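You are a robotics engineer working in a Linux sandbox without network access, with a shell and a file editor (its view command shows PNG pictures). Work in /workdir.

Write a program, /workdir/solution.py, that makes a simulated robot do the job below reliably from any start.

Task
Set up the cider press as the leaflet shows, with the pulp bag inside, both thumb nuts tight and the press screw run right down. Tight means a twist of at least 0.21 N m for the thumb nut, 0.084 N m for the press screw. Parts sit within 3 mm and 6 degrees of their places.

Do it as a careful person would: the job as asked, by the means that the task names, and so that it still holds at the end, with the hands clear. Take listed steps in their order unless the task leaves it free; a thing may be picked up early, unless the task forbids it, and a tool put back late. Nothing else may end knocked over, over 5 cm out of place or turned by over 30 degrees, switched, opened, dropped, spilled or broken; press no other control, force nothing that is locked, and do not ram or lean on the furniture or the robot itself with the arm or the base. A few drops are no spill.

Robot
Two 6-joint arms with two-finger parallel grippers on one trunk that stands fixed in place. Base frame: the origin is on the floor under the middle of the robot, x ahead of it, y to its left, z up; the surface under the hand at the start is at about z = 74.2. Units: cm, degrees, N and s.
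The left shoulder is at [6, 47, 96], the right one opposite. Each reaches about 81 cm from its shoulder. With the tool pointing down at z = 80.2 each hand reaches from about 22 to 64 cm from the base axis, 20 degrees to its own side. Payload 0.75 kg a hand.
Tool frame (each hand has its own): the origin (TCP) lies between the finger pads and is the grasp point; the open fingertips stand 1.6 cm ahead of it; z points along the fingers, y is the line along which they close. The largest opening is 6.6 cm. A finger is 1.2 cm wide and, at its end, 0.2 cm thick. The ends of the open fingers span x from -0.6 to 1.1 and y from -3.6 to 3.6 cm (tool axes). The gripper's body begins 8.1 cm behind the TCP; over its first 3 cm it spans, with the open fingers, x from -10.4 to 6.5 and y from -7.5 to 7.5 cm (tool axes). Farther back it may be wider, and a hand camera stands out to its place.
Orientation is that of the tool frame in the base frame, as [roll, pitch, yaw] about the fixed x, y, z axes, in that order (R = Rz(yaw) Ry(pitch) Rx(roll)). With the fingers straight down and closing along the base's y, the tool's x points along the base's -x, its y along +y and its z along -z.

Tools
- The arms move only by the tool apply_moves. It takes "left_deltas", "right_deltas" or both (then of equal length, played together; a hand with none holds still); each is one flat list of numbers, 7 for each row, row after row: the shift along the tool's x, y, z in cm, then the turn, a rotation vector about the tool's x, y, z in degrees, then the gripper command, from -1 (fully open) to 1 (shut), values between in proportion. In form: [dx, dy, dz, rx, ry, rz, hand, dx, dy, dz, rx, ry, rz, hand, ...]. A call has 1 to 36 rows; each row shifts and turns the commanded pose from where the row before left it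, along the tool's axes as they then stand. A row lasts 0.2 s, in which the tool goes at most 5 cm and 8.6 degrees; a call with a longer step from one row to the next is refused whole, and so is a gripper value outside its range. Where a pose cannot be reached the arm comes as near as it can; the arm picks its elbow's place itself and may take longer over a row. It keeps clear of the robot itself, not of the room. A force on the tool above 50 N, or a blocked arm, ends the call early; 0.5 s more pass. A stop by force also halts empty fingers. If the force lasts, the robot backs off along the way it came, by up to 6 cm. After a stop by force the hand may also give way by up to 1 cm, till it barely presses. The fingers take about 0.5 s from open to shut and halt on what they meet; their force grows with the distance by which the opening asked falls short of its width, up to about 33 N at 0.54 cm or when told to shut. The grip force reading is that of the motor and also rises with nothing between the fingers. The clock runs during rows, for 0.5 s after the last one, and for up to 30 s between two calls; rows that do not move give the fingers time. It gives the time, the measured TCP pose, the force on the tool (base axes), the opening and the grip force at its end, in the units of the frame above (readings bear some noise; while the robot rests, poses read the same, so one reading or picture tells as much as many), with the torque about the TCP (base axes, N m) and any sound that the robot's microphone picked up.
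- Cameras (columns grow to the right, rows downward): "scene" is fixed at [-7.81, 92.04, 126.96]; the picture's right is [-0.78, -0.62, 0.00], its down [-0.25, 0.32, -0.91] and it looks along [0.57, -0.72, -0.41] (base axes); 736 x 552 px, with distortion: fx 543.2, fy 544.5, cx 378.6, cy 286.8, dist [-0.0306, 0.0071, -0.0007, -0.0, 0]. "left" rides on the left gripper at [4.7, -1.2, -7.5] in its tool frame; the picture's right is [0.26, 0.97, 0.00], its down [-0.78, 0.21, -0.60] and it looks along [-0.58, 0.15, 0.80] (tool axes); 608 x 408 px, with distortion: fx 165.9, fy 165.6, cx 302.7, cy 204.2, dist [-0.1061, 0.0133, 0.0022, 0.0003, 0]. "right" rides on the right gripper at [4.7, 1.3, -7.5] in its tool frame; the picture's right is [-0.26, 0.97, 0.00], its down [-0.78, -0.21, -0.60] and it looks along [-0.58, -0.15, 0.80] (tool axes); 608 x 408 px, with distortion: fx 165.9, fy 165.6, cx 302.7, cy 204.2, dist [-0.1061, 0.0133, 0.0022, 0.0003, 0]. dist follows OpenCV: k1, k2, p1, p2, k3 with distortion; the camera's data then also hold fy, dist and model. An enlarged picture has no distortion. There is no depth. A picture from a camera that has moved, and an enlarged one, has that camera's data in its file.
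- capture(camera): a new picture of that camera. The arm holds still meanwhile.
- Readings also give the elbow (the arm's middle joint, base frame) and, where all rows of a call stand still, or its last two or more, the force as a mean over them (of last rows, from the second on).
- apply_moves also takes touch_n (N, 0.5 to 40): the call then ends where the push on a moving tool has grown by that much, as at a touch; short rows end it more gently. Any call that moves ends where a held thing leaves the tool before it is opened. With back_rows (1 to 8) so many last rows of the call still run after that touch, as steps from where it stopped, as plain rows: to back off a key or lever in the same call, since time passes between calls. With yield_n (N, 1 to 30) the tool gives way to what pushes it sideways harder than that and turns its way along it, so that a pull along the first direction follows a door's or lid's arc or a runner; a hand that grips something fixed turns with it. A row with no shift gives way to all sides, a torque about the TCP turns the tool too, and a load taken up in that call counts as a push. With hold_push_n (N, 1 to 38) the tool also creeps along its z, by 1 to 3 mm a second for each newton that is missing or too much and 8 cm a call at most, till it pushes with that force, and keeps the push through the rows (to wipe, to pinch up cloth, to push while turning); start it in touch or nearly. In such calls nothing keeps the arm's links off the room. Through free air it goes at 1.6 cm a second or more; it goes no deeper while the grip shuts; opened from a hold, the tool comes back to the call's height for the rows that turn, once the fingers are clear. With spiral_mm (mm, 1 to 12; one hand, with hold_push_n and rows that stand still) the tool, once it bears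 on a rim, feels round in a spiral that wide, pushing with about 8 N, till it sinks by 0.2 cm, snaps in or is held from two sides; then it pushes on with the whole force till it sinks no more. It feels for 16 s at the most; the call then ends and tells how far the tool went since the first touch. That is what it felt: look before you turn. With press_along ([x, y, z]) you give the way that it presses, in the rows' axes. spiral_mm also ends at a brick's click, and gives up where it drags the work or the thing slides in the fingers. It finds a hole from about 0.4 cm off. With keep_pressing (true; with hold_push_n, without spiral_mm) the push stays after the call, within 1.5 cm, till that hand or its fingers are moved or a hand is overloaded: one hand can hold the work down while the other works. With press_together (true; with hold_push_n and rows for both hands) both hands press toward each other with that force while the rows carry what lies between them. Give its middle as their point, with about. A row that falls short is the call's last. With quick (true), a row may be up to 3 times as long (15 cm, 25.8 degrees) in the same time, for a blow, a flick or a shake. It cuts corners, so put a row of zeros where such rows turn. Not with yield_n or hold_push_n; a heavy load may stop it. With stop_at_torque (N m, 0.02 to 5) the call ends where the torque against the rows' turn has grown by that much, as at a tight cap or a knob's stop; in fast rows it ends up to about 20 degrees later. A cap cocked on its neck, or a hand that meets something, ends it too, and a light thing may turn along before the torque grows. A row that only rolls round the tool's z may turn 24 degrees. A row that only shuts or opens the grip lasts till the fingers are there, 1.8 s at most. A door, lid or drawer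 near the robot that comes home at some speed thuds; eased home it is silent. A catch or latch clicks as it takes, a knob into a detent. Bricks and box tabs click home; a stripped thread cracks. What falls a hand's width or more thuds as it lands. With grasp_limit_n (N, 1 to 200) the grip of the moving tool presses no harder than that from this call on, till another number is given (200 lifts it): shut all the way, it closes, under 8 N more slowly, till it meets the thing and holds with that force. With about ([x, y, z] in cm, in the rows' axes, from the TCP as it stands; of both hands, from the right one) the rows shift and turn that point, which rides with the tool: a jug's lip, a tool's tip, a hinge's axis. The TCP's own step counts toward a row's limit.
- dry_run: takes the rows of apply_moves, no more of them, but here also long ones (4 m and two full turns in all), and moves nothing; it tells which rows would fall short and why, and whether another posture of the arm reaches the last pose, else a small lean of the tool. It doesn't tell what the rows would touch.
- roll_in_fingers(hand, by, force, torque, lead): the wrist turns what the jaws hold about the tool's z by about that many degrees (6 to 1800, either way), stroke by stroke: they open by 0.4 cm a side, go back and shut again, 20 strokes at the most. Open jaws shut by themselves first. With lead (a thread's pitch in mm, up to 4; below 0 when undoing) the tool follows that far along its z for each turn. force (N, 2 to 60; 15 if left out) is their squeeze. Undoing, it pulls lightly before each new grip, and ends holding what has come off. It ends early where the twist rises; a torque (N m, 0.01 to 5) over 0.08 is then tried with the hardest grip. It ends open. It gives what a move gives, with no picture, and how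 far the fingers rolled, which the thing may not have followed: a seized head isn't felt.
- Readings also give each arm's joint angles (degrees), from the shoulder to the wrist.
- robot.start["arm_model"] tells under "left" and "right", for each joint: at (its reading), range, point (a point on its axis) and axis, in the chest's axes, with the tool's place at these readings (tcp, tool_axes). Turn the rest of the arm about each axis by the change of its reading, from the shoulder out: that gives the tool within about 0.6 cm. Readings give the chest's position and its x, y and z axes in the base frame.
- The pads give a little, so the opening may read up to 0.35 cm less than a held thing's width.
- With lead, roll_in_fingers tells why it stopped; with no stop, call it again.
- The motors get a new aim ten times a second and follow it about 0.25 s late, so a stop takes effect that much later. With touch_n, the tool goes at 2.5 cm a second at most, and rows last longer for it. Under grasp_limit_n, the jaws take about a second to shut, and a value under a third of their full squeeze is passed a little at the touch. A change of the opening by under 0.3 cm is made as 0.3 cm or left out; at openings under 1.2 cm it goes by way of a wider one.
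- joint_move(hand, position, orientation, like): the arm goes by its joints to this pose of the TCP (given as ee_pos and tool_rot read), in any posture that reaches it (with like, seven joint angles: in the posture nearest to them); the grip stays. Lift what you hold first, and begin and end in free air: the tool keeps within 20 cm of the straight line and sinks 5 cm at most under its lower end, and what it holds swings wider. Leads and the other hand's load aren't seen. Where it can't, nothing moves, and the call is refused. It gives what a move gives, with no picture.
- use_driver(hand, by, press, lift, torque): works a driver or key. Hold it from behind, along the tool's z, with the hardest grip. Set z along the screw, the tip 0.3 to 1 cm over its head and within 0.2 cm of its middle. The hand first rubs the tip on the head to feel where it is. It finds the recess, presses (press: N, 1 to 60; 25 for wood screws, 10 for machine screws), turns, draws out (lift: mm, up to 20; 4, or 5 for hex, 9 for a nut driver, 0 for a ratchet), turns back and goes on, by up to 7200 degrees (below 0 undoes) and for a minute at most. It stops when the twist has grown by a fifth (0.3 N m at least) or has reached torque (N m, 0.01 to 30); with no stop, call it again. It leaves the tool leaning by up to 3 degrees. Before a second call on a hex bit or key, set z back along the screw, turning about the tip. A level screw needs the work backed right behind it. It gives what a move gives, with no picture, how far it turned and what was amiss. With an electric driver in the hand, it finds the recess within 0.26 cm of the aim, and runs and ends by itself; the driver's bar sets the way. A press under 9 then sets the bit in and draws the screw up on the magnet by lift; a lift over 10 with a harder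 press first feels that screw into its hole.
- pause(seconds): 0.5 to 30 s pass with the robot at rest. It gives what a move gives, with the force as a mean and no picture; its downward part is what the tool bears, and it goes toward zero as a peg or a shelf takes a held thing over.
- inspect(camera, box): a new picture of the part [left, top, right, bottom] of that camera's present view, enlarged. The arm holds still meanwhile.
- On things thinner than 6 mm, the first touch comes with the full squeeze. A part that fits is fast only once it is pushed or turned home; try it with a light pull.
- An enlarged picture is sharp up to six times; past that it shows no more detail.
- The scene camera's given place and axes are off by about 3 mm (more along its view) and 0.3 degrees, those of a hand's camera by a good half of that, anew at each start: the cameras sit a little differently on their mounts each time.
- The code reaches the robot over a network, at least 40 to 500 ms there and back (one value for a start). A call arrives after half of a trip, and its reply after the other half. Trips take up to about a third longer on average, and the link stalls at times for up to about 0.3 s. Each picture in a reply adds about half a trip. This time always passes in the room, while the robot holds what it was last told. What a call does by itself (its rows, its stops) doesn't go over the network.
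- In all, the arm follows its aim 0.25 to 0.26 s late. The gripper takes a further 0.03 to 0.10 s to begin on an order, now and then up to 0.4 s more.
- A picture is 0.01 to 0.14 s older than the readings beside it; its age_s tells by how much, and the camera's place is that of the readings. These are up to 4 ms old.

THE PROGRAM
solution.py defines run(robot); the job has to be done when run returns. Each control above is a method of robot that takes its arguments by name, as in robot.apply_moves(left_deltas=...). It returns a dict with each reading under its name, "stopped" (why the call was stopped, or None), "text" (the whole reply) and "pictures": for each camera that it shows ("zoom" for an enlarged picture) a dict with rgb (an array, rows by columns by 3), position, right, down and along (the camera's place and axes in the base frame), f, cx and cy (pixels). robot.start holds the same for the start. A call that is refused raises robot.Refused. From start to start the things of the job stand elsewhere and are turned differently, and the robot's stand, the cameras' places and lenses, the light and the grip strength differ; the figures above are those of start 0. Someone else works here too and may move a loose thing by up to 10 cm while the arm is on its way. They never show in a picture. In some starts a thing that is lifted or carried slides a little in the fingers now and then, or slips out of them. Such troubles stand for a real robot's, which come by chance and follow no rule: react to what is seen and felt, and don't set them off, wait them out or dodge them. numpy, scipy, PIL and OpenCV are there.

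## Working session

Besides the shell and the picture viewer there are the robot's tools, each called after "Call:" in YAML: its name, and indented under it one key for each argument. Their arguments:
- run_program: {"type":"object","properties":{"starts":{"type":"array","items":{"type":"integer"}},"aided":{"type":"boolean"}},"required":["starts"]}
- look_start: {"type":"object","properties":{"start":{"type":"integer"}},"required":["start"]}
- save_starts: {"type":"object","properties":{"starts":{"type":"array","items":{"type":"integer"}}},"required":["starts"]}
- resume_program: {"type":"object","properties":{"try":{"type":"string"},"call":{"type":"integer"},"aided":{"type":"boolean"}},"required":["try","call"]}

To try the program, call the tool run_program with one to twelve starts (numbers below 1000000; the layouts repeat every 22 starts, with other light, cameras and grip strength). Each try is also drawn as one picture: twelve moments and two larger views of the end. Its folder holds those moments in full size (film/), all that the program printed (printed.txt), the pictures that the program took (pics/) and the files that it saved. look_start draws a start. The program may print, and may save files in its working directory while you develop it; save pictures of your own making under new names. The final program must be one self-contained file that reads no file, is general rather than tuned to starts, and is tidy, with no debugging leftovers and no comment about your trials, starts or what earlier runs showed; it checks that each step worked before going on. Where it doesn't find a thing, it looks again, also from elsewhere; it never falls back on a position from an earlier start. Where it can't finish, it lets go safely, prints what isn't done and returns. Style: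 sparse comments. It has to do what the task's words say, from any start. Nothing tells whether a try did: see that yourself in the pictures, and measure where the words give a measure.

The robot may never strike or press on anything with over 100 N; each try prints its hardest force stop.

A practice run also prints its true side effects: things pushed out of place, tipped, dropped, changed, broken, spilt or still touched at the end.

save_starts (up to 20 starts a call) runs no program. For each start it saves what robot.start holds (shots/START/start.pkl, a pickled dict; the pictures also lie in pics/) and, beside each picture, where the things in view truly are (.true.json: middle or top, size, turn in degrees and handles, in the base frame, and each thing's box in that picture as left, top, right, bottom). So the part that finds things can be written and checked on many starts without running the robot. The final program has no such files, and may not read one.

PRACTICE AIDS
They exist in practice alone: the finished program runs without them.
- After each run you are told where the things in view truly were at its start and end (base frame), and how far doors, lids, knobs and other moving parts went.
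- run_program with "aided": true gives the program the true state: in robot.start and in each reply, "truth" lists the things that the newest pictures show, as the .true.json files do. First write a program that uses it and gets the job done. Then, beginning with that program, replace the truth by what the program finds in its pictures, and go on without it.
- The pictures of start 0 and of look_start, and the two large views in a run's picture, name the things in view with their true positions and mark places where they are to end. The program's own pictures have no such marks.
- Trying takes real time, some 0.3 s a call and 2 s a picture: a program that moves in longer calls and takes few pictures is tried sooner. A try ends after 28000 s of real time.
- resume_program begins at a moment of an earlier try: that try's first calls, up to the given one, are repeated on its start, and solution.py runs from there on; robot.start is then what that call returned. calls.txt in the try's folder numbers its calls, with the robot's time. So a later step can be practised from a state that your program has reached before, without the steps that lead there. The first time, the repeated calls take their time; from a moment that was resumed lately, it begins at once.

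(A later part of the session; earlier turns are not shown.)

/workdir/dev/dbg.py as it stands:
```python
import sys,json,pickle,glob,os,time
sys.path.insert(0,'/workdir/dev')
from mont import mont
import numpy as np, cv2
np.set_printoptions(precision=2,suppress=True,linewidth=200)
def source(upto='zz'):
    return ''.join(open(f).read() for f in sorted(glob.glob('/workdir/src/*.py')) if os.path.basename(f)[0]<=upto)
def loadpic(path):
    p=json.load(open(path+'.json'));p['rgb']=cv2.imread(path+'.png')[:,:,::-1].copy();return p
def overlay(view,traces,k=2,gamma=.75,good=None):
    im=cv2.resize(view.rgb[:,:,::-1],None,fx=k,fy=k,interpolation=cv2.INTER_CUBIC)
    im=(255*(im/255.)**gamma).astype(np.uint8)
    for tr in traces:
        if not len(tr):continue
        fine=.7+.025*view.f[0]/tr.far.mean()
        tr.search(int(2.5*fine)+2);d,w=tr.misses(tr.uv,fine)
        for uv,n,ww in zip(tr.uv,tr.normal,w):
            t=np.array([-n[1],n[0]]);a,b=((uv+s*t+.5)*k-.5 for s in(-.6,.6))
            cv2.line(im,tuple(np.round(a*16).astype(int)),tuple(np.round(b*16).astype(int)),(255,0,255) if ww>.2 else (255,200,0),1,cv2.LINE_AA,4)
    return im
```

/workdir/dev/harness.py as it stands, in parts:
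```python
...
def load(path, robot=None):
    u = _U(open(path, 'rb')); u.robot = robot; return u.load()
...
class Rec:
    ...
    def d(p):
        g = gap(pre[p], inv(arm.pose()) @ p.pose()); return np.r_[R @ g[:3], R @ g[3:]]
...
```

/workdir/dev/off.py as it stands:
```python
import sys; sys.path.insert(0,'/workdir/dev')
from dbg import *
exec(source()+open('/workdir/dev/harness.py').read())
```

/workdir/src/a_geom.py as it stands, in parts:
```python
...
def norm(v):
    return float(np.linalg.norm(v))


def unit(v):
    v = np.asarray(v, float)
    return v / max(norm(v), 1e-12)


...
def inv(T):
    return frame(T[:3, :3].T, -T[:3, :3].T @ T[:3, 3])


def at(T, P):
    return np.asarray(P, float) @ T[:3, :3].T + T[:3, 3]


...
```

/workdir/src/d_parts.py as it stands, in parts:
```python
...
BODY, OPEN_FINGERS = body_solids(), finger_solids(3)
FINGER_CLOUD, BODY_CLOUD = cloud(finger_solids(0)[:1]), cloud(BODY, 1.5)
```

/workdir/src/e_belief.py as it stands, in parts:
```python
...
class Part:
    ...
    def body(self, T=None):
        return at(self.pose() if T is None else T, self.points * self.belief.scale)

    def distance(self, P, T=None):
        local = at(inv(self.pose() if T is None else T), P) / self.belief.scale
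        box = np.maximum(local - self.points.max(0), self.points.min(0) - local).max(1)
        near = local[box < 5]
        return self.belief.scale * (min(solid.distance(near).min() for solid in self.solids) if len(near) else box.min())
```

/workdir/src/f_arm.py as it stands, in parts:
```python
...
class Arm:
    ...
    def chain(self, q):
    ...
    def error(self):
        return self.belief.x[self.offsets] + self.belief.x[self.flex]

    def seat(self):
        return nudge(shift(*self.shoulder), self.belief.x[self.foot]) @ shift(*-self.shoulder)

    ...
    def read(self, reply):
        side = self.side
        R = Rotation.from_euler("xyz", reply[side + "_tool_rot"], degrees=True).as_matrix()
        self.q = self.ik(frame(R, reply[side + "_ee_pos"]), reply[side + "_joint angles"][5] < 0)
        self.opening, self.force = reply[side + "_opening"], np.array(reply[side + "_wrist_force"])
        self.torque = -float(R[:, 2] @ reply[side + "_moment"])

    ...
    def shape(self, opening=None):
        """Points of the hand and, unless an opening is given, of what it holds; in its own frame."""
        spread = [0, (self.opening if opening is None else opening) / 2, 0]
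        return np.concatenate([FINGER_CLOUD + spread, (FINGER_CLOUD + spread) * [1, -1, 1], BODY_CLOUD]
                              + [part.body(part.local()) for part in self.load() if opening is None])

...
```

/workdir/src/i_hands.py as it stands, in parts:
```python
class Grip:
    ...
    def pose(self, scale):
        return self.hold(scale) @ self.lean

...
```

```bash
cd /workdir; ls runs/028_start18 2>/dev/null | head -20; for r in runs/028_*; do echo "== $r"; sed -n '/STAGE nut1/,$p' $r/log.txt | grep 'tug\|lower screw\|MISHAP\|pick \|grip screw\|tight at\|STAGE\|bound' | grep -v 'grip screw 2\.' | sed -E 's/([0-9]\.[0-9]{2})[0-9]+/\1/g' | cut -c1-130 | awk '{if($3=="lower") print $1,$3,$5,$6; else {$2=""; print}}' | tr '\n' ';' ; echo; done
```

```text
== runs/028_start12
#900  STAGE nut1 True cpu 118;#901  pick right screw [ 0.03 0.27 -8.68] tilt 1.63 cant 0.0 cost 0.0 -1.60;#911  grip screw 1.23 1.23;#937 lower 0 0.09;#939  tug MISS 0.87 [-1.9 2.8 -2.8] False;#940  MISHAP Trouble('test') run_down:2347>_start_screw:2588;#950 lower 0 0.14;#964  pick right screw [-0.03 0.27 -8.68] tilt 5.10 cant 0.0 cost 0.0 -1.82;#974  grip screw 1.23 1.23;#992  MISHAP Trouble('test') run_down:2347>_start_screw:2588;#1002 lower 0 0.12;#1016  pick right screw [-0.03 0.27 -8.68] tilt 2.87 cant 0.0 cost 0.0 -2.02;#1024  grip screw 1.26 1.23;#1047 lower 0 0.05;#1049  tug 0.00 [ 0.6 -1. -18.8] 0.26 2.7;#1134  tight at 0.08;#1134  STAGE screw True cpu 147;#1135  STAGE end True cpu 147;
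== runs/028_start13
#899  STAGE nut1 True cpu 120;#900  pick right screw [ 3.1 0. -0. ] tilt 34.44 cant 0.0 cost 1.2 -3.61;#908  grip screw 0.78 0.85;#932 lower 0 -0.06;#934  tug MISS 1.08 [-3.6 0.9 -3.2] False;#935  MISHAP Trouble('test') run_down:2347>_start_screw:2588;#950 lower 0 0.03;#960  pick left screw [3.1 0. 0. ] tilt 3.12 cant 0.0 cost 0.0 -1.46;#970  grip screw 0.85 0.85;#982 lower 0 -0.02;#985  pick left screw [ 3.1 0. -0. ] tilt 3.61 cant 0.0 cost 0.6 -3.16;#993  grip screw 0.85 0.85;#1008 lower 0 -0.07;#1012  pick right screw [ 0.03 0.27 -5.98] tilt 23.75 cant 0.0 cost 0.6 -2.28;#1025  grip screw 1.33 1.29;#1040  MISHAP Trouble('test') run_down:2347>_start_screw:2588;#1050 lower 0 0.08;#1060  pick left screw [3.1 0. 0. ] tilt 20.14 cant 0.0 cost 0.0 -0.26;#1068  grip screw 0.85 0.85;#1079 lower 0 0.02;#1083  pick right screw [ 0.03 0.27 -5.98] tilt 23.41 cant 0.0 cost 0.6 -3.53;#1093  grip screw 1.29 1.29;#1096  MISHAP Dropped('the screw slipped from the right hand') run_down:2344>fetch:1999>hand_over:1908>travel:1320>_follow:25;#1108  pick right screw [3.06 0.3 0.03] tilt 16.80 cant 0.0 cost 1.2 -1.51;#1116  grip screw 0.85 0.85;#1145 lower 0 -0.08;#1147  tug 0.01 [ -2.2 1.7 -15.2] 0.15 2.85;#1234  tight at 0.04;#1234  STAGE screw True cpu 164;#1235  STAGE end True cpu 164;
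== runs/028_start15
#922  STAGE nut1 True cpu 121;#923  pick right screw [ 3.1 0. -0. ] tilt 39.71 cant 0.0 cost 1.2 -2.60;#931  grip screw 0.74 0.78;#955 lower 0 -0.01;#957  tug MISS 1.01 [-2.6 2.8 -2.7] False;#958  MISHAP Trouble('test') run_down:2347>_start_screw:2588;#971 lower 0 0.09;#980  pick right screw [ 0.08 0.68 -8.64] tilt 30.87 cant 0.0 cost 1.2 -2.45;#988  grip screw 1.18 1.19;#1003  MISHAP Trouble('test') run_down:2347>_start_screw:2588;#1013 lower 0 0.11;#1022  pick right screw [ 0.08 0.68 -8.64] tilt 28.80 cant 0.0 cost 1.2 -2.81;#1030  grip screw 1.15 1.19;#1062 lower 0 -0.22;#1064  tug 0.03 [ -2.3 1.8 -13.6] -0.08 2.59;#1156  tight at 0.25;#1156  STAGE screw True cpu 142;#1157  STAGE end True cpu 142;
== runs/028_start36
#1045  STAGE nut1 True cpu 142;#1046  pick right screw [-3.1 0. 0. ] tilt 2.67 cant 0.0 cost 0.0 -3.53;#1058  MISHAP Trouble('the right hand does not get down to the screw') run_down:2344>fetch:2011>shift_part:1989>pick:1718;#1062  pick right screw [-3.1 0. -0. ] tilt 9.61 cant 0.0 cost 0.0 -2.69;#1072  grip screw 0.74 0.77;#1083 lower 0 0.09;#1087  pick right screw [-0. 0.03 -6. ] tilt 1.61 cant 0.0 cost 0.0 -1.49;#1095  grip screw 1.18 1.17;#1122 lower 0 0.11;#1124  tug MISS 0.88 [-2.6 2.5 -3.4] False;#1125  MISHAP Trouble('test') run_down:2347>_start_screw:2588;#1139 lower 0 0.48;#1153  pick right screw [ 0.03 0.27 -8.68] tilt 2.66 cant 0.0 cost 0.0 -1.83;#1161  grip screw 1.18 1.17;#1179  MISHAP Trouble('test') run_down:2347>_start_screw:2588;#1196 lower 0 0.02;#1212  pick right screw [-0. 0.03 -6. ] tilt 2.02 cant 0.0 cost 0.0 -1.87;#1220  grip screw 1.18 1.18;#1243 lower 0 -0.19;#1245  tug 0.02 [ -0.6 -0.6 -17. ] 0.14 2.59;#1328  tight at 0.10;#1328  STAGE screw True cpu 176;#1329  STAGE end True cpu 176;
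== runs/028_start38
#828  STAGE nut1 True cpu 108;#829  pick right screw [-0. 0.03 -6. ] tilt 8.62 cant 0.0 cost 0.0 -2.28;#837  grip screw 1.27 1.28;#866 lower 0 0.07;#868  tug MISS 0.95 [-3.7 2.9 -3. ] True;#869  MISHAP Trouble('test') run_down:2347>_start_screw:2588;#883  MISHAP Trouble('the left hand met something') recover:2408>free_hands:2405>shift_part:1990>set_down:1828>lower:1799>clo;#897  MISHAP Trouble('the left hand met something') recover:2408>free_hands:2405>shift_part:1990>set_down:1828>lower:1799>clo;#911  MISHAP Trouble('the left hand met something') recover:2408>free_hands:2405>shift_part:1990>set_down:1828>lower:1799>clo;#931 lower 0 2.97;#950 lower 1 3.17;#960  pick right screw [-3.1 0. -0. ] tilt 50.73 cant 0.0 cost 1.8 -2.14;#962  MISHAP Trouble('the screw is not where it was') run_down:2344>fetch:2014>pick:1711>sight:1689;#970  pick right screw [-3.1 0. -0. ] tilt 24.87 cant 0.0 cost 1.2 -1.45;#978  grip screw 0.81 0.83;#997  MISHAP Trouble('test') run_down:2347>_start_screw:2588;#1014 lower 0 1.69;#1031 lower 1 1.54;#1041  pick right screw [3.06 0.3 0.03] tilt 12.60 cant 0.0 cost 1.2 -0.83;#1054  grip screw 0.81 0.83;#1083 lower 0 -0.43;#1085  tug 0.01 [ -3.2 1.7 -14.3] -0.25 2.78;#1164  tight at 0.06;#1164  STAGE screw True cpu 140;#1165  STAGE end True cpu 140;
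== runs/028_start39
#853  STAGE nut1 True cpu 117;#854  pick right screw [3.06 0.3 0.03] tilt 25.52 cant 0.0 cost 1.2 -1.86;#862  grip screw 0.78 0.79;#890 lower 0 0.09;#892  tug MISS 0.56 [ 0.6 1.1 -1.7] False;#893  MISHAP Trouble('test') run_down:2347>_start_screw:2588;#904 lower 0 0.12;#913  pick right screw [ 0.08 0.69 -7.44] tilt 44.80 cant 27.99 cost 4.6 -2.85;#921  grip screw 1.23 1.21;#938  MISHAP Trouble('test') run_down:2347>_start_screw:2588;#948 lower 0 0.04;#958  pick left screw [-3.08 0.12 0.01] tilt 22.93 cant 0.0 cost 0.6 -3.20;#966  grip screw 0.78 0.79;#978 lower 0 0.14;#982  pick right screw [ 0.06 0.5 -8.66] tilt 15.75 cant 0.0 cost 0.6 -1.66;#990  grip screw 1.22 1.21;#1019 lower 0 -0.43;#1021  tug 0.34 [ 0.9 -2.8 -23. ] 0.16 2.68;#1093  tight at 0.11;#1093  STAGE screw True cpu 146;#1094  STAGE end True cpu 146;
== runs/028_start41
#977  STAGE nut1 True cpu 127;#977  pick left screw [3.05 0.41 0.04] tilt 39.47 cant 0.0 cost 1.8 -5.28;#989  grip screw 0.75 0.78;#1005 lower 0 0.07;#1008  pick left screw [ 3.1 0. -0. ] tilt 18.86 cant 0.0 cost 0.6 -1.13;#1016  grip screw 0.61 0.78;#1028 lower 0 -0.03;#1032  pick right screw [-3.06 0.3 0.03] tilt 24.45 cant 0.0 cost 1.2 -1.32;#1040  grip screw 0.75 0.78;#1068 lower 0 -0.02;#1070  tug MISS 0.93 [-0.8 0.9 -3.3] False;#1071  MISHAP Trouble('test') run_down:2347>_start_screw:2588;#1084 lower 0 0.00;#1098  pick right screw [-0.03 0.27 -8.68] tilt 6.54 cant 0.0 cost 0.0 -1.75;#1110  grip screw 1.19 1.19;#1125  MISHAP Trouble('test') run_down:2347>_start_screw:2588;#1138 lower 0 0.17;#1151  MISHAP Trouble('no clear way for the left arm') run_down:2344>fetch:2013>park:1326>travel:1318 best -0.8; start [ 36.;#1156  pick right screw [ 0. 0.03 -6. ] tilt 7.47 cant 0.0 cost 0.0 -1.46;#1166  grip screw 1.19 1.19;#1191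 lower 0 -0.41;#1193  tug 0.25 [ 2.1 -2.9 -23.4] 0.06 2.61;#1275  tight at 0.10;#1275  STAGE screw True cpu 161;#1276  STAGE end True cpu 161;
```

```bash
cd /workdir && sed -n '/^#869 /,/^#884 /p' runs/028_start38/log.txt | sed -E 's/([0-9]\.[0-9]{2})[0-9]+/\1/g' | cut -c1-260; grep -A14 '^#883 ' runs/028_start38/replies.txt | cut -c1-200; ls runs/028_start38/ob | grep '^08[78].*jpg'; grep -n 'def chart' -A22 dev/fake.py
```

```text
#869 t1485 MISHAP Trouble('test') run_down:2347>_start_screw:2588 
#870 t1489 mv l 16 [ 25.81  35.17 107.79] err [-0.19  0.17  0.03] dq [  5.07 -41.44  40.11   0.79   1.31 -94.39] qerr [ 0.12 -0.96  0.68 -0.01 -0.46  0.22] F [ 2. -1. -0.] 
#871 t1489   ob 328 l f342 screw 0.87 [ 0.04  0.01 -0.    0.76  2.27 -0.31]
#871 t1489 goal screw -1.93
#872 t1496 mv l 24 [51.68 -3.52 83.85] err [-0.35 -1.09  0.86] dq [ -6.44  83.13 -58.07 -55.64 -46.61  24.12] qerr [-0.85  0.16 -1.47 -0.43  0.12 -1.15] F [-2. -1. 11.] 
#873 t1496   ob 329 l f340 screw 0.85 [ 0.   -0.   -0.   -0.26 -0.33 -0.96]
#874 t1498 mv l 4 [51.57 -3.39 83.81] err [-0.45 -0.96  1.11] dq [ 0.65 -0.53  2.55  0.45 -1.31  0.5 ] qerr [-0.81 -0.42 -0.89 -0.24  0.3   0.13] F [ 2. -8.  9.] 
#874 t1498 close_in [ 0.45  0.97 -1.72] [0.93 0.81 1.03]
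#875 t1499 mv l 5 [51.61 -3.47 83.66] err [-0.41 -1.04  1.56] dq [ 0.81  1.05  0.84 -0.23 -0.62  0.55] qerr [-0.74 -0.75 -0.81 -0.9   0.42 -0.52] F [-3. -5. 18.] 
#875 t1499 close_in [ 0.41  1.05 -1.58] [1.59 0.06 0.41]
#876 t1501 mv l 5 [51.63 -3.56 83.58] err [-0.39 -1.13  1.48] dq [ 0.74  0.75  0.81  0.9  -0.42  0.52] qerr [-0.87 -0.67 -0.8  -0.88 -0.01  0.1 ] F [-2. -7. 22.] 
#876 t1501 close_in [ 0.39  1.14 -1.5 ] [1.53 0.76 0.6 ]
#877 t1502 mv l 5 [51.63 -3.59 83.56] err [-0.39 -1.16  1.46] dq [ 0.87  0.67  0.8   0.88  0.01 -0.1 ] qerr [-0.93 -0.65 -0.87 -0.67 -0.09 -0.17] F [  0. -10.  24.] 
#877 t1502 close_in [ 0.39  1.17 -1.48] [1.43 0.75 0.51]
#878 t1504 mv l 5 [51.62 -3.59 83.54] err [-0.4  -1.16  1.44] dq [0.93 0.65 0.87 0.67 0.09 0.17] qerr [-0.95 -0.64 -0.89 -0.51 -0.09 -0.45] F [  1. -14.  25.] 
#878 t1504 close_in [ 0.4   1.17 -1.45] [1.34 0.64 0.41]
#879 t1506 mv l 5 [51.61 -3.58 83.52] err [-0.41 -1.15  1.42] dq [0.95 0.64 0.89 0.51 0.09 0.45] qerr [-0.96 -0.68 -0.77 -0.57 -0.18 -0.01] F [  1. -15.  30.] 
#879 t1506 close_in [ 0.41  1.16 -1.43] [1.31 0.94 0.61]
#880 t1507 mv l 5 [51.6  -3.57 83.48] err [-0.42 -1.14  1.38] dq [0.96 0.68 0.77 0.57 0.18 0.01] qerr [-0.97 -0.66 -0.79 -0.43 -0.16  0.03] F [  5. -19.  33.] 
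#880 t1507 close_in [ 0.42  1.15 -1.39] [1.21 1.03 0.71]
#881 t1507   ob 330 l f337 screw 0.84 [-0.04  0.01  0.01 -0.25  0.23 -0.47]
#882 t1509 mv l 4 [51.59 -3.58 83.4 ] err [-0.46 -1.14  1.42] dq [ 0.84  0.48  1.2   0.77 -0.58 -0.37] qerr [-0.88 -0.58 -0.9  -0.81  0.24 -0.61] F [  2. -18.  42.] 
#882 t1509 close_in [ 0.47  1.15 -2.03] [1.51 0.1  0.38]
#883 t1511   ! apply_moves stopped in row 5 (left hand): the force on the tool passed its limit at 53 N (the readings are from after the stop); the commanded pose is now the measured one
#883 t1511 mv l 5 [51.71 -3.5  83.34] err [-0.34 -1.06  1.96] dq [ 0.88  1.24  0.81  0.33 -0.56  1.28] qerr [-0.86 -1.39 -0.38 -0.45 -0.08 -0.26] F [-0. -1.  1.] stopped in row 5 (left hand): the force on the tool passed its limit at 53 N (the readings are fro
#883 t1511 MISHAP Trouble('the left hand met something') recover:2408>free_hands:2405>shift_part:1990>set_down:1828>lower:1799>close_in:1660 
#884 t1516 mv l 24 [ 25.85  35.34 107.84] err [-0.15  0.34  0.08] dq [  7.41 -81.9   56.81  56.75  49.56 -24.51] qerr [ 0.78 -1.25  0.81 -0.3  -0.61  0.87] F [ 2. -1. -1.] 
#883 apply_moves real 1930 cpu 112 rss 265 {'left_deltas': 5}
time: 1510.9
left_ee_pos: [51.41, -3.53, 82.71]
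left_tool_rot: [-129.5, 0.1, -175.7]
left_wrist_force: [-0.2, -0.6, 1.2]
left_moment: [-0.01, -0.03, 0.1]
left_opening: 2.81
left_grasp_force: 32.7
left_joint angles: [38.5, 58.5, 0.0, 53.5, 55.2, 43.6, 9.3]
left_elbow: [28.39, 29.2, 106.6]
right_ee_pos: [25.54, -34.72, 107.79]
right_tool_rot: [179.3, -0.9, -178.0]
right_wrist_force: [0.4, -0.6, 0.0]
right_moment: [0.04, -0.01, 0.01]
right_opening: 3.46
0871_328.jpg
0873_329.jpg
0881_330.jpg
0885_331.jpg
0887_332.jpg
62:def chart(J,k=4,extra=(),title=''):
63-    im=cv2.resize(np.dstack([J.top*70+150]*3).astype(np.uint8),None,fx=k,fy=k,interpolation=cv2.INTER_NEAREST)
64-    px=lambda P:np.int32((np.asarray(P)[...,1::-1]+[70.5,.5])*k)
65-    col=dict(base=(0,90,0),rack=(0,50,100),stave=(0,150,220),hoop=(120,120,120),bag=(0,200,200),plate=(60,140,0),beam=(0,0,220),nut=(0,120,255),screw=(200,0,200),holder=(0,0,90))
66-    for p in J.belief.parts:
67-        if p.known:
68-            for s in p.solids:cv2.fillConvexPoly(im,cv2.convexHull(px(at(p.pose(),at(s.T,s.points)*J.scale))),col[p.name])
69-    for T in extra:
70-        for s in J.base.solids[2:6:3]:cv2.polylines(im,[cv2.convexHull(px(at(T,at(s.T,s.points)*J.scale)))],True,(255,0,0),1)
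71-    for a in J.belief.arms:cv2.circle(im,tuple(px(a.shoulder).tolist()),51*k,(255,120,0),1)
72-    im=np.ascontiguousarray(im[10*k:85*k,15*k:145*k][::-1,::-1]);cv2.putText(im,title,(5,20),0,.7,(0,0,0),2);return im
```

```bash
cd /workdir && export OMP_NUM_THREADS=1 OPENBLAS_NUM_THREADS=1; cat dev/off.py; sed -n 1,61p dev/fake.py; cat > tmp/f1.py <<'EOF'
exec(open('/workdir/dev/fake.py').read())
for f in sorted(glob.glob('/workdir/runs/028_start38/mh_0*.pkl'))[1:4]:
    J=load(f); a=J.left; T,pts,h=a.chain(a.q+a.error()); pts=at(a.seat(),pts)
    print(a.links,a.bend,pts[2],pts[3])
    for t in np.linspace(0,1,7):
        p=pts[3]+t*(pts[2]-pts[3]); print(round(t,2),p,min((round(x.distance([p]),1),x.name) for x in J.belief.known),end=' | ')
    print(); print(sorted((round(x.distance(at(a.pose(),a.shape(3))),1),x.name) for x in J.belief.known)[:3])
EOF
python3 tmp/f1.py
```

```text
import sys; sys.path.insert(0,'/workdir/dev')
from dbg import *
exec(source()+open('/workdir/dev/harness.py').read())
"""Kinematic stand-in for the robot: catches planning faults offline."""
exec(open('/workdir/dev/off.py').read())
import types
class Fake:
    is_robot=True
    def __init__(s):s.t=0;s.n=0;s.worst=(9,'')
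    def bind(s,J):
        s.J=J;s.cmd={a.side:a.fk(a.command) for a in J.belief.arms};s.q={a.side:a.q.copy() for a in J.belief.arms};s.op={a.side:a.opening for a in J.belief.arms}
    def reply(s):
        r=dict(stopped=None,text='',time=s.t);Rec.t=s.t;Rec.n=s.n
        for a in s.J.belief.arms:
            T=a.fk(s.q[a.side]);r[a.side+'_ee_pos']=T[:3,3];r[a.side+'_joint angles']=np.insert(s.q[a.side],2,0);r[a.side+'_tool_rot']=Rotation.from_matrix(T[:3,:3]).as_euler('xyz',degrees=True)
            r[a.side+'_opening']=s.op[a.side];r[a.side+'_wrist_force']=[0,0,0];r[a.side+'_moment']=[0,0,0]
        return r
    def apply_moves(s,**k):
        s.n+=1;s.t+=.8
        for a in s.J.belief.arms:
            rows=np.reshape(k.get(a.side+'_deltas',[]),(-1,7));assert len(rows)<=36
            for r in rows:
                assert norm(r[:3])<=5 and (norm(r[3:6])<=8.6 or norm(r[3:5])==0 and abs(r[5])<=24),r
                s.t+=.2;s.cmd[a.side]=s.cmd[a.side]@frame(turn(r[3:6]),r[:3]);c=min((a.ik(s.cmd[a.side],f) for f in (0,1)),key=lambda c:norm(c-s.q[a.side]))-a.SAG
                s.q[a.side]=np.clip(s.q[a.side],c-a.PLAY,c+a.PLAY)
                assert a.room(c)>-13,('joint limit',a.side,c)
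                if r[6]<1:s.op[a.side]=3.3*(1-r[6])
                elif not a.load():
                    f=sys._getframe(1)
                    while f and 'width' not in f.f_locals:f=f.f_back
                    s.op[a.side]=f.f_locals['width']*s.J.scale-.2 if f else 1.33
        return s.reply()
    def roll_in_fingers(s,**k):
        s.n+=1;s.t+=10;r=s.reply();r['text']='twist reached';return r
    def joint_move(s,hand,position,orientation,like):
        a=getattr(s.J,hand);s.n+=1;s.t+=2;s.flips=getattr(s,'flips',0)+1
        s.cmd[hand]=frame(Rotation.from_euler('xyz',orientation,degrees=True).as_matrix(),position);s.q[hand]=a.ik(s.cmd[hand],like[5]<0)-a.SAG;return s.reply()
    def pause(s,**k):return s.reply()
def picture(arm,points=None,margin=0):arm.robot.t+=.3;arm.robot.n+=1;return arm.wide
Arm.picture=picture
Belief.observe=lambda s,arm,view,parts,needed=.4:dict.fromkeys(parts,.9)
Arm.follow=_fol
Sight.__init__=lambda *a:None;Sight.likeness=lambda *a:.6
LOG=[]
def log(*a):
    LOG.append(a)
    if a[0]=='tight way':print(Rec.stage,sys._getframe(2).f_code.co_name,why2(sys._getframe(1).f_locals))
def kit(n):
    f=[x for x in sorted(glob.glob(f'/workdir/runs/*_start{n}/cp_*_kit.pkl')) if '021_start1/' not in x]
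    if not f:return None
    F=Fake();J=load(f[-1],F);J.__class__=Job;F.bind(J)
    if not hasattr(J,'back'):J.chart_table(J.top)
    for p in J.belief.parts:p.heavy=p.name=='bag'
    for a in J.belief.arms:a.senses=np.ones(6)
    if not hasattr(J,'failures'):
        J.failures,J.friction,J.surveys=dict.fromkeys(J.staves,0),.03,1
        for p in J.belief.parts:
            p.two_ended=p.name in('stave','nut');p.solids=globals()[p.name+'_solids']();p.points=cloud(p.solids)
            if p.name in('stave','screw'):p.period=180
            if p.name=='stave':p.level=STAVE_LENGTH
    J.hoop.solids=hoop_solids();J.bound={}
    for a in J.belief.arms:
        if a.limits[0,1]>174:a.limits=a.limits+np.outer([2,0,2,2,2,2],[1,-1])
    return J,F
(30.590045766556152, 29.99204061080206, 19.972636280671612) 11.223237191270357 [ 28.48  29.26 106.76] [50.48 12.14 95.71]
0.0 [50.48 12.14 95.71] (np.float64(6.4), 'plate') | 0.17 [46.81 14.99 97.55] (np.float64(5.5), 'beam') | 0.33 [43.15 17.85 99.39] (np.float64(6.0), 'base') | 0.5 [ 39.48  20.7  101.23] (np.float64(7.7), 'nut') | 0.67 [ 35.81  23.55 103.07] (np.float64(9.5), 'nut') | 0.83 [ 32.14  26.41 104.92] (np.float64(11.4), 'nut') | 1.0 [ 28.48  29.26 106.76] (np.float64(13.2), 'nut') | 
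[(np.float64(0.2), 'screw'), (np.float64(2.7), 'hoop'), (np.float64(3.9), 'stave')]
(30.590045766556152, 29.99204061080206, 19.972636280671612) 11.223237191270357 [ 27.72  29.44 108.47] [49.31 12.22 96.76]
0.0 [49.31 12.22 96.76] (np.float64(6.8), 'plate') | 0.17 [45.71 15.09 98.71] (np.float64(5.3), 'base') | 0.33 [ 42.12  17.96 100.66] (np.float64(7.1), 'nut') | 0.5 [ 38.52  20.83 102.62] (np.float64(9.1), 'nut') | 0.67 [ 34.92  23.7  104.57] (np.float64(11.0), 'nut') | 0.83 [ 31.32  26.57 106.52] (np.float64(13.0), 'nut') | 1.0 [ 27.72  29.44 108.47] (np.float64(14.9), 'nut') | 
[(np.float64(0.2), 'screw'), (np.float64(3.0), 'hoop'), (np.float64(3.9), 'stave')]
(30.590045766556152, 29.99204061080206, 19.972636280671612) 11.223237191270357 [ 24.91  28.09 110.9 ] [43.26 10.03 95.52]
0.0 [43.26 10.03 95.52] (np.float64(5.6), 'plate') | 0.17 [40.2  13.04 98.08] (np.float64(5.8), 'beam') | 0.33 [ 37.14  16.05 100.65] (np.float64(7.1), 'nut') | 0.5 [ 34.08  19.06 103.21] (np.float64(9.7), 'nut') | 0.67 [ 31.03  22.07 105.77] (np.float64(12.2), 'nut') | 0.83 [ 27.97  25.08 108.34] (np.float64(14.8), 'nut') | 1.0 [ 24.91  28.09 110.9 ] (np.float64(17.4), 'nut') | 
[(np.float64(0.1), 'screw'), (np.float64(3.1), 'hoop'), (np.float64(4.1), 'base')]
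```

```bash
cd /workdir && export OMP_NUM_THREADS=1 OPENBLAS_NUM_THREADS=1; cat > tmp/f1.py <<'EOF'
exec(open('/workdir/dev/fake.py').read())
for f in sorted(glob.glob('/workdir/runs/028_start38/mh_0*.pkl'))[1:4]:
    J=load(f); a=J.left; T,pts,h=a.chain(a.q+a.error()); pts=at(a.seat(),pts); print(a.q)
    for part in (J.hoop,J.beam,J.plate,J.rack,J.holder):
        P=at(inv(a.pose()),part.body()); d=np.min([s.distance(P) for s in BODY],0); k=d.argmin()
        W=part.body(); u=unit(pts[2]-pts[3]); t=np.clip((W-pts[3])@u,0,30); e=np.linalg.norm(W-pts[3]-t[:,None]*u,axis=1); j=e.argmin()
        print('  ',part.name,'hand %.1f'%d[k],P[k],'forearm %.1f at %.0f'%(e[j],t[j]), (W[j]-pts[3])@h[4])
    print('  low',at(a.pose(),a.shape())[:,2].min()-J.table, at(a.pose(),BODY_CLOUD)[:,2].min()-J.table)
EOF
python3 tmp/f1.py; ls runs/028_start38/film; grep -h 'mv l' runs/028_start38/log.txt | awk '{n=substr($1,2)+0} n==895||n==909||n==929||n==948||n==1013||n==1030' | cut -c1-200
```

```text
[-38.49  58.43  53.52 -55.15  43.55  -9.3 ]
   hoop hand 3.5 [  5.78   7.55 -18.41] forearm 8.4 at 2 7.241580398395725
   beam hand 3.8 [  5.29   7.77 -24.36] forearm 7.2 at 8 6.445090439750509
   plate hand 5.1 [  6.63   9.08 -19.16] forearm 9.1 at 6 8.713302215099953
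   rack hand 8.1 [12.27 10.08 -2.43] forearm 23.0 at 0 10.077337953013046
   holder hand 8.6 [-1.88  6.75  0.69] forearm 21.8 at 0 6.890409671085808
  low 2.5632757292484882 8.529674964446244
[-39.16  54.96  58.35 -50.42  38.37 -10.66]
   hoop hand 3.7 [  6.17   7.66 -17.35] forearm 9.0 at 0 7.739158196264602
   beam hand 4.0 [  6.34   7.98 -23.01] forearm 8.1 at 7 7.1113101050041845
   plate hand 5.5 [  5.95   9.55 -18.22] forearm 10.0 at 4 9.394890929746014
   rack hand 8.2 [12.9  10.83 -3.8 ] forearm 23.3 at 0 9.093276843350782
   holder hand 10.0 [-1.15  6.29  2.05] forearm 22.9 at 0 6.3716997177715085
  low 2.715475008614021 9.180194830123796
[-45.17  49.87  71.31 -53.18  12.7   -4.97]
   hoop hand 4.2 [  0.78   8.25 -18.84] forearm 8.4 at 0 8.220493274501111
   beam hand 3.2 [  5.69   6.42 -25.16] forearm 7.5 at 6 7.099851307410759
   plate hand 6.2 [  0.47  10.18 -19.58] forearm 10.2 at 0 10.159104784950536
   rack hand 6.2 [11.88  8.8  -6.17] forearm 19.7 at 0 10.10706730384461
   holder hand 9.8 [-0.71  6.69  1.83] forearm 22.8 at 0 6.681205399272841
  low 2.7664688351321445 8.033840630510085
00_0s.png
01_51s.png
02_104s.png
03_182s.png
04_287s.png
05_443s.png
06_725s.png
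07_902s.png
08_1114s.png
09_1371s.png
10_1688s.png
11_2004s.png
#909 t1564 mv l 5 [51.3  -3.36 83.26] err [-0.46 -1.14  1.42] dq [ 1.02  0.82  0.53  0.6   0.31 -0.27] qerr [-1.03 -0.83 -0.58  0.01 -0.25 -0.46] F [-7. -9. 38.] 
#929 t1601 mv l 6 [53.65 -3.02 83.17] err [ 0.26 -0.73  2.58] dq [0.34 1.71 0.47 1.4  0.19 0.34] qerr [-0.21 -1.77 -0.37 -1.33  0.02 -0.31] F [-0. -1. 32.] 
#948 t1634 mv l 6 [53.85 -3.01 83.2 ] err [ 0.47 -0.69  2.65] dq [0.27 1.53 0.98 1.3  0.14 0.21] qerr [-0.12 -1.67 -0.66 -1.2  -0.19 -0.01] F [-3.  2. 41.] 
#1013 t1759 mv l 4 [52.29 -2.89 82.79] err [ 0.18 -0.34  1.29] dq [0.35 0.93 0.25 0.07 0.47 0.09] qerr [-0.12 -0.92 -0.25 -0.3  -0.11  0.42] F [-8.  2. 34.] 
#1030 t1783 mv l 4 [51.93 -3.18 82.7 ] err [-0.18 -0.64  1.2 ] dq [ 0.42  0.68  0.56  0.21 -0.12 -0.27] qerr [-0.4  -0.58 -0.64 -0.57  0.38 -0.29] F [-3. -1. 14.] 
```

```bash
cd /workdir && python3 -c "
import cv2
im=cv2.imread('runs/027_start13/film/11_3273s.png'); print(im.shape)
a=cv2.resize(im[40:330,300:620],None,fx=2.4,fy=2.4,interpolation=cv2.INTER_CUBIC)
im=cv2.imread('runs/027_start18/film/04_371s.png')
b=cv2.resize(im[150:440,240:560],None,fx=2.4,fy=2.4,interpolation=cv2.INTER_CUBIC)
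import numpy as np
cv2.imwrite('tmp/a.png',np.uint8(255*(np.hstack([a,b])/255.)**0.55))"
```

```text
(400, 640, 3)Traceback (most recent call last):
  File "<string>", line 8, in <module>
    cv2.imwrite('tmp/a.png',np.uint8(255*(np.hstack([a,b])/255.)**0.55))
                                          ~~~~~~~~~^^^^^^^
    return _nx.concatenate(arrs, 1, dtype=dtype, casting=casting)
           ~~~~~~~~~~~~~~~^^^^^^^^^^^^^^^^^^^^^^^^^^^^^^^^^^^^^^^
ValueError: all the input array dimensions except for the concatenation axis must match exactly, but along dimension 0, the array at index 0 has size 696 and the array at index 1 has size 600
```

View /workdir/tmp/a.png

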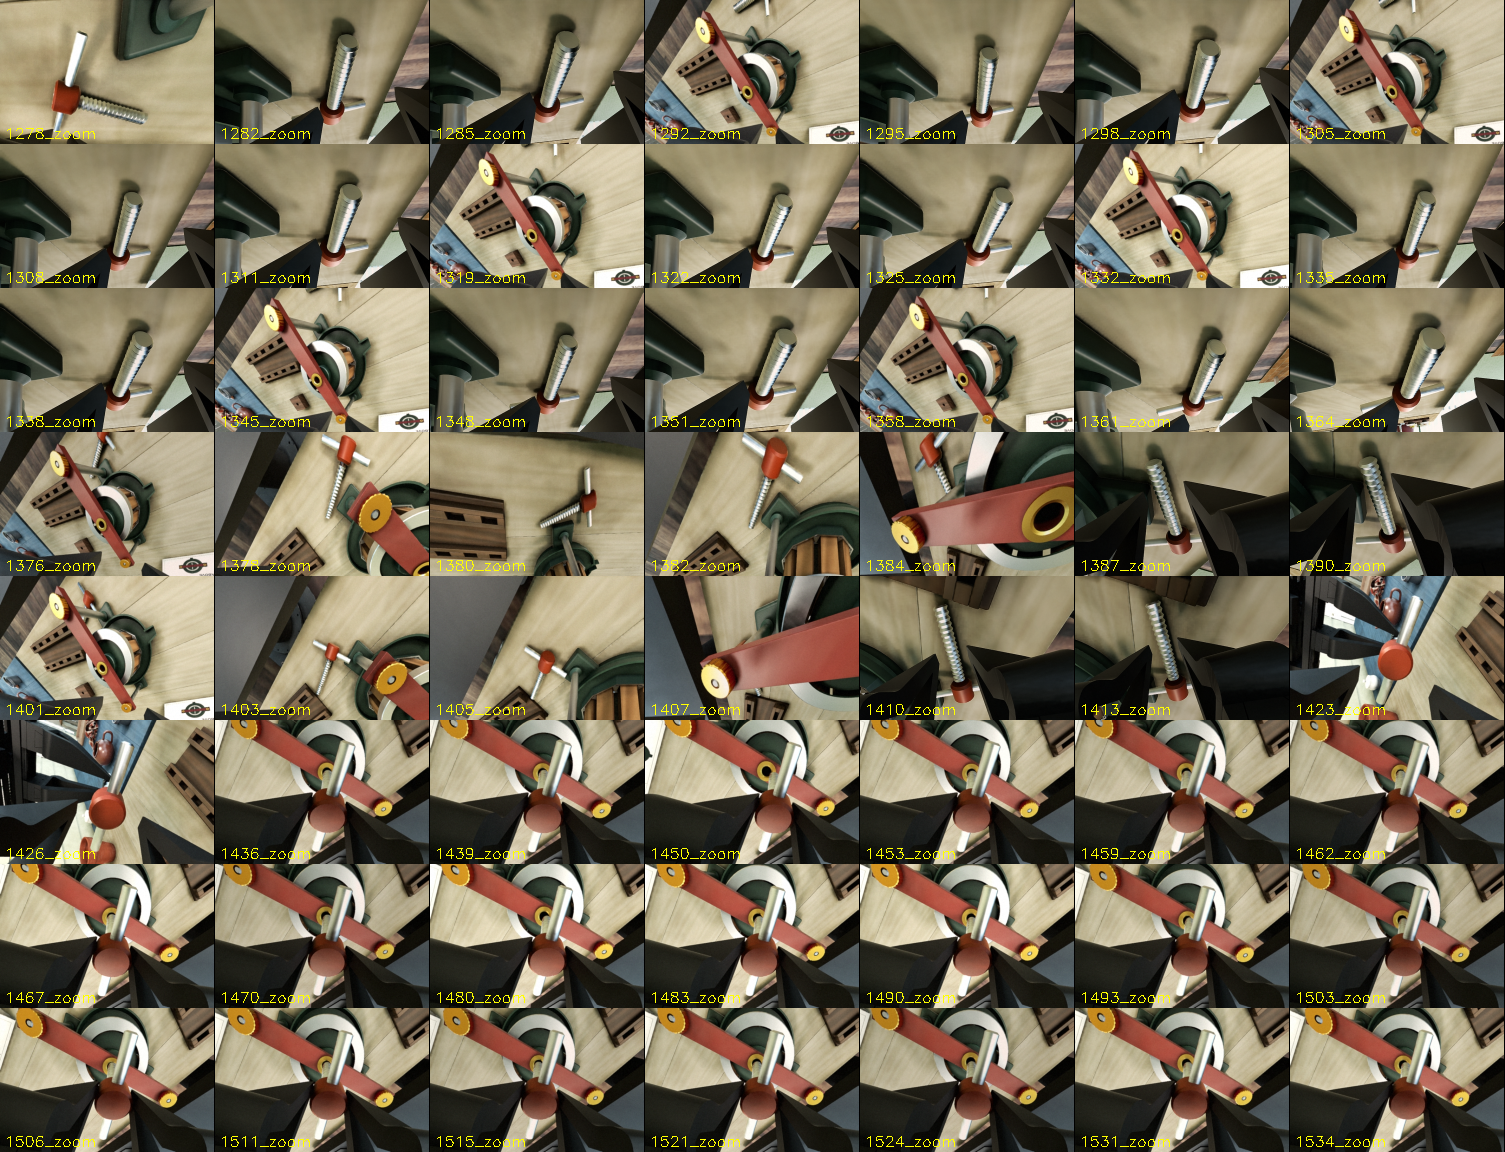

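```bash
cd /workdir && python3 -c "
import cv2,numpy as np
c=lambda f,x,y:cv2.resize(cv2.imread(f)[y:y+220,x:x+220],None,fx=2.3,fy=2.3,interpolation=cv2.INTER_CUBIC)
cv2.imwrite('tmp/a.png',np.uint8(255*(np.hstack([c('runs/027_start13/film/11_3273s.png',250,20),c('runs/027_start18/film/04_371s.png',220,100),c('runs/027_start13/film/07_1369s.png',260,0)])/255.)**0.5))" && echo ok
```

```text
ok
```

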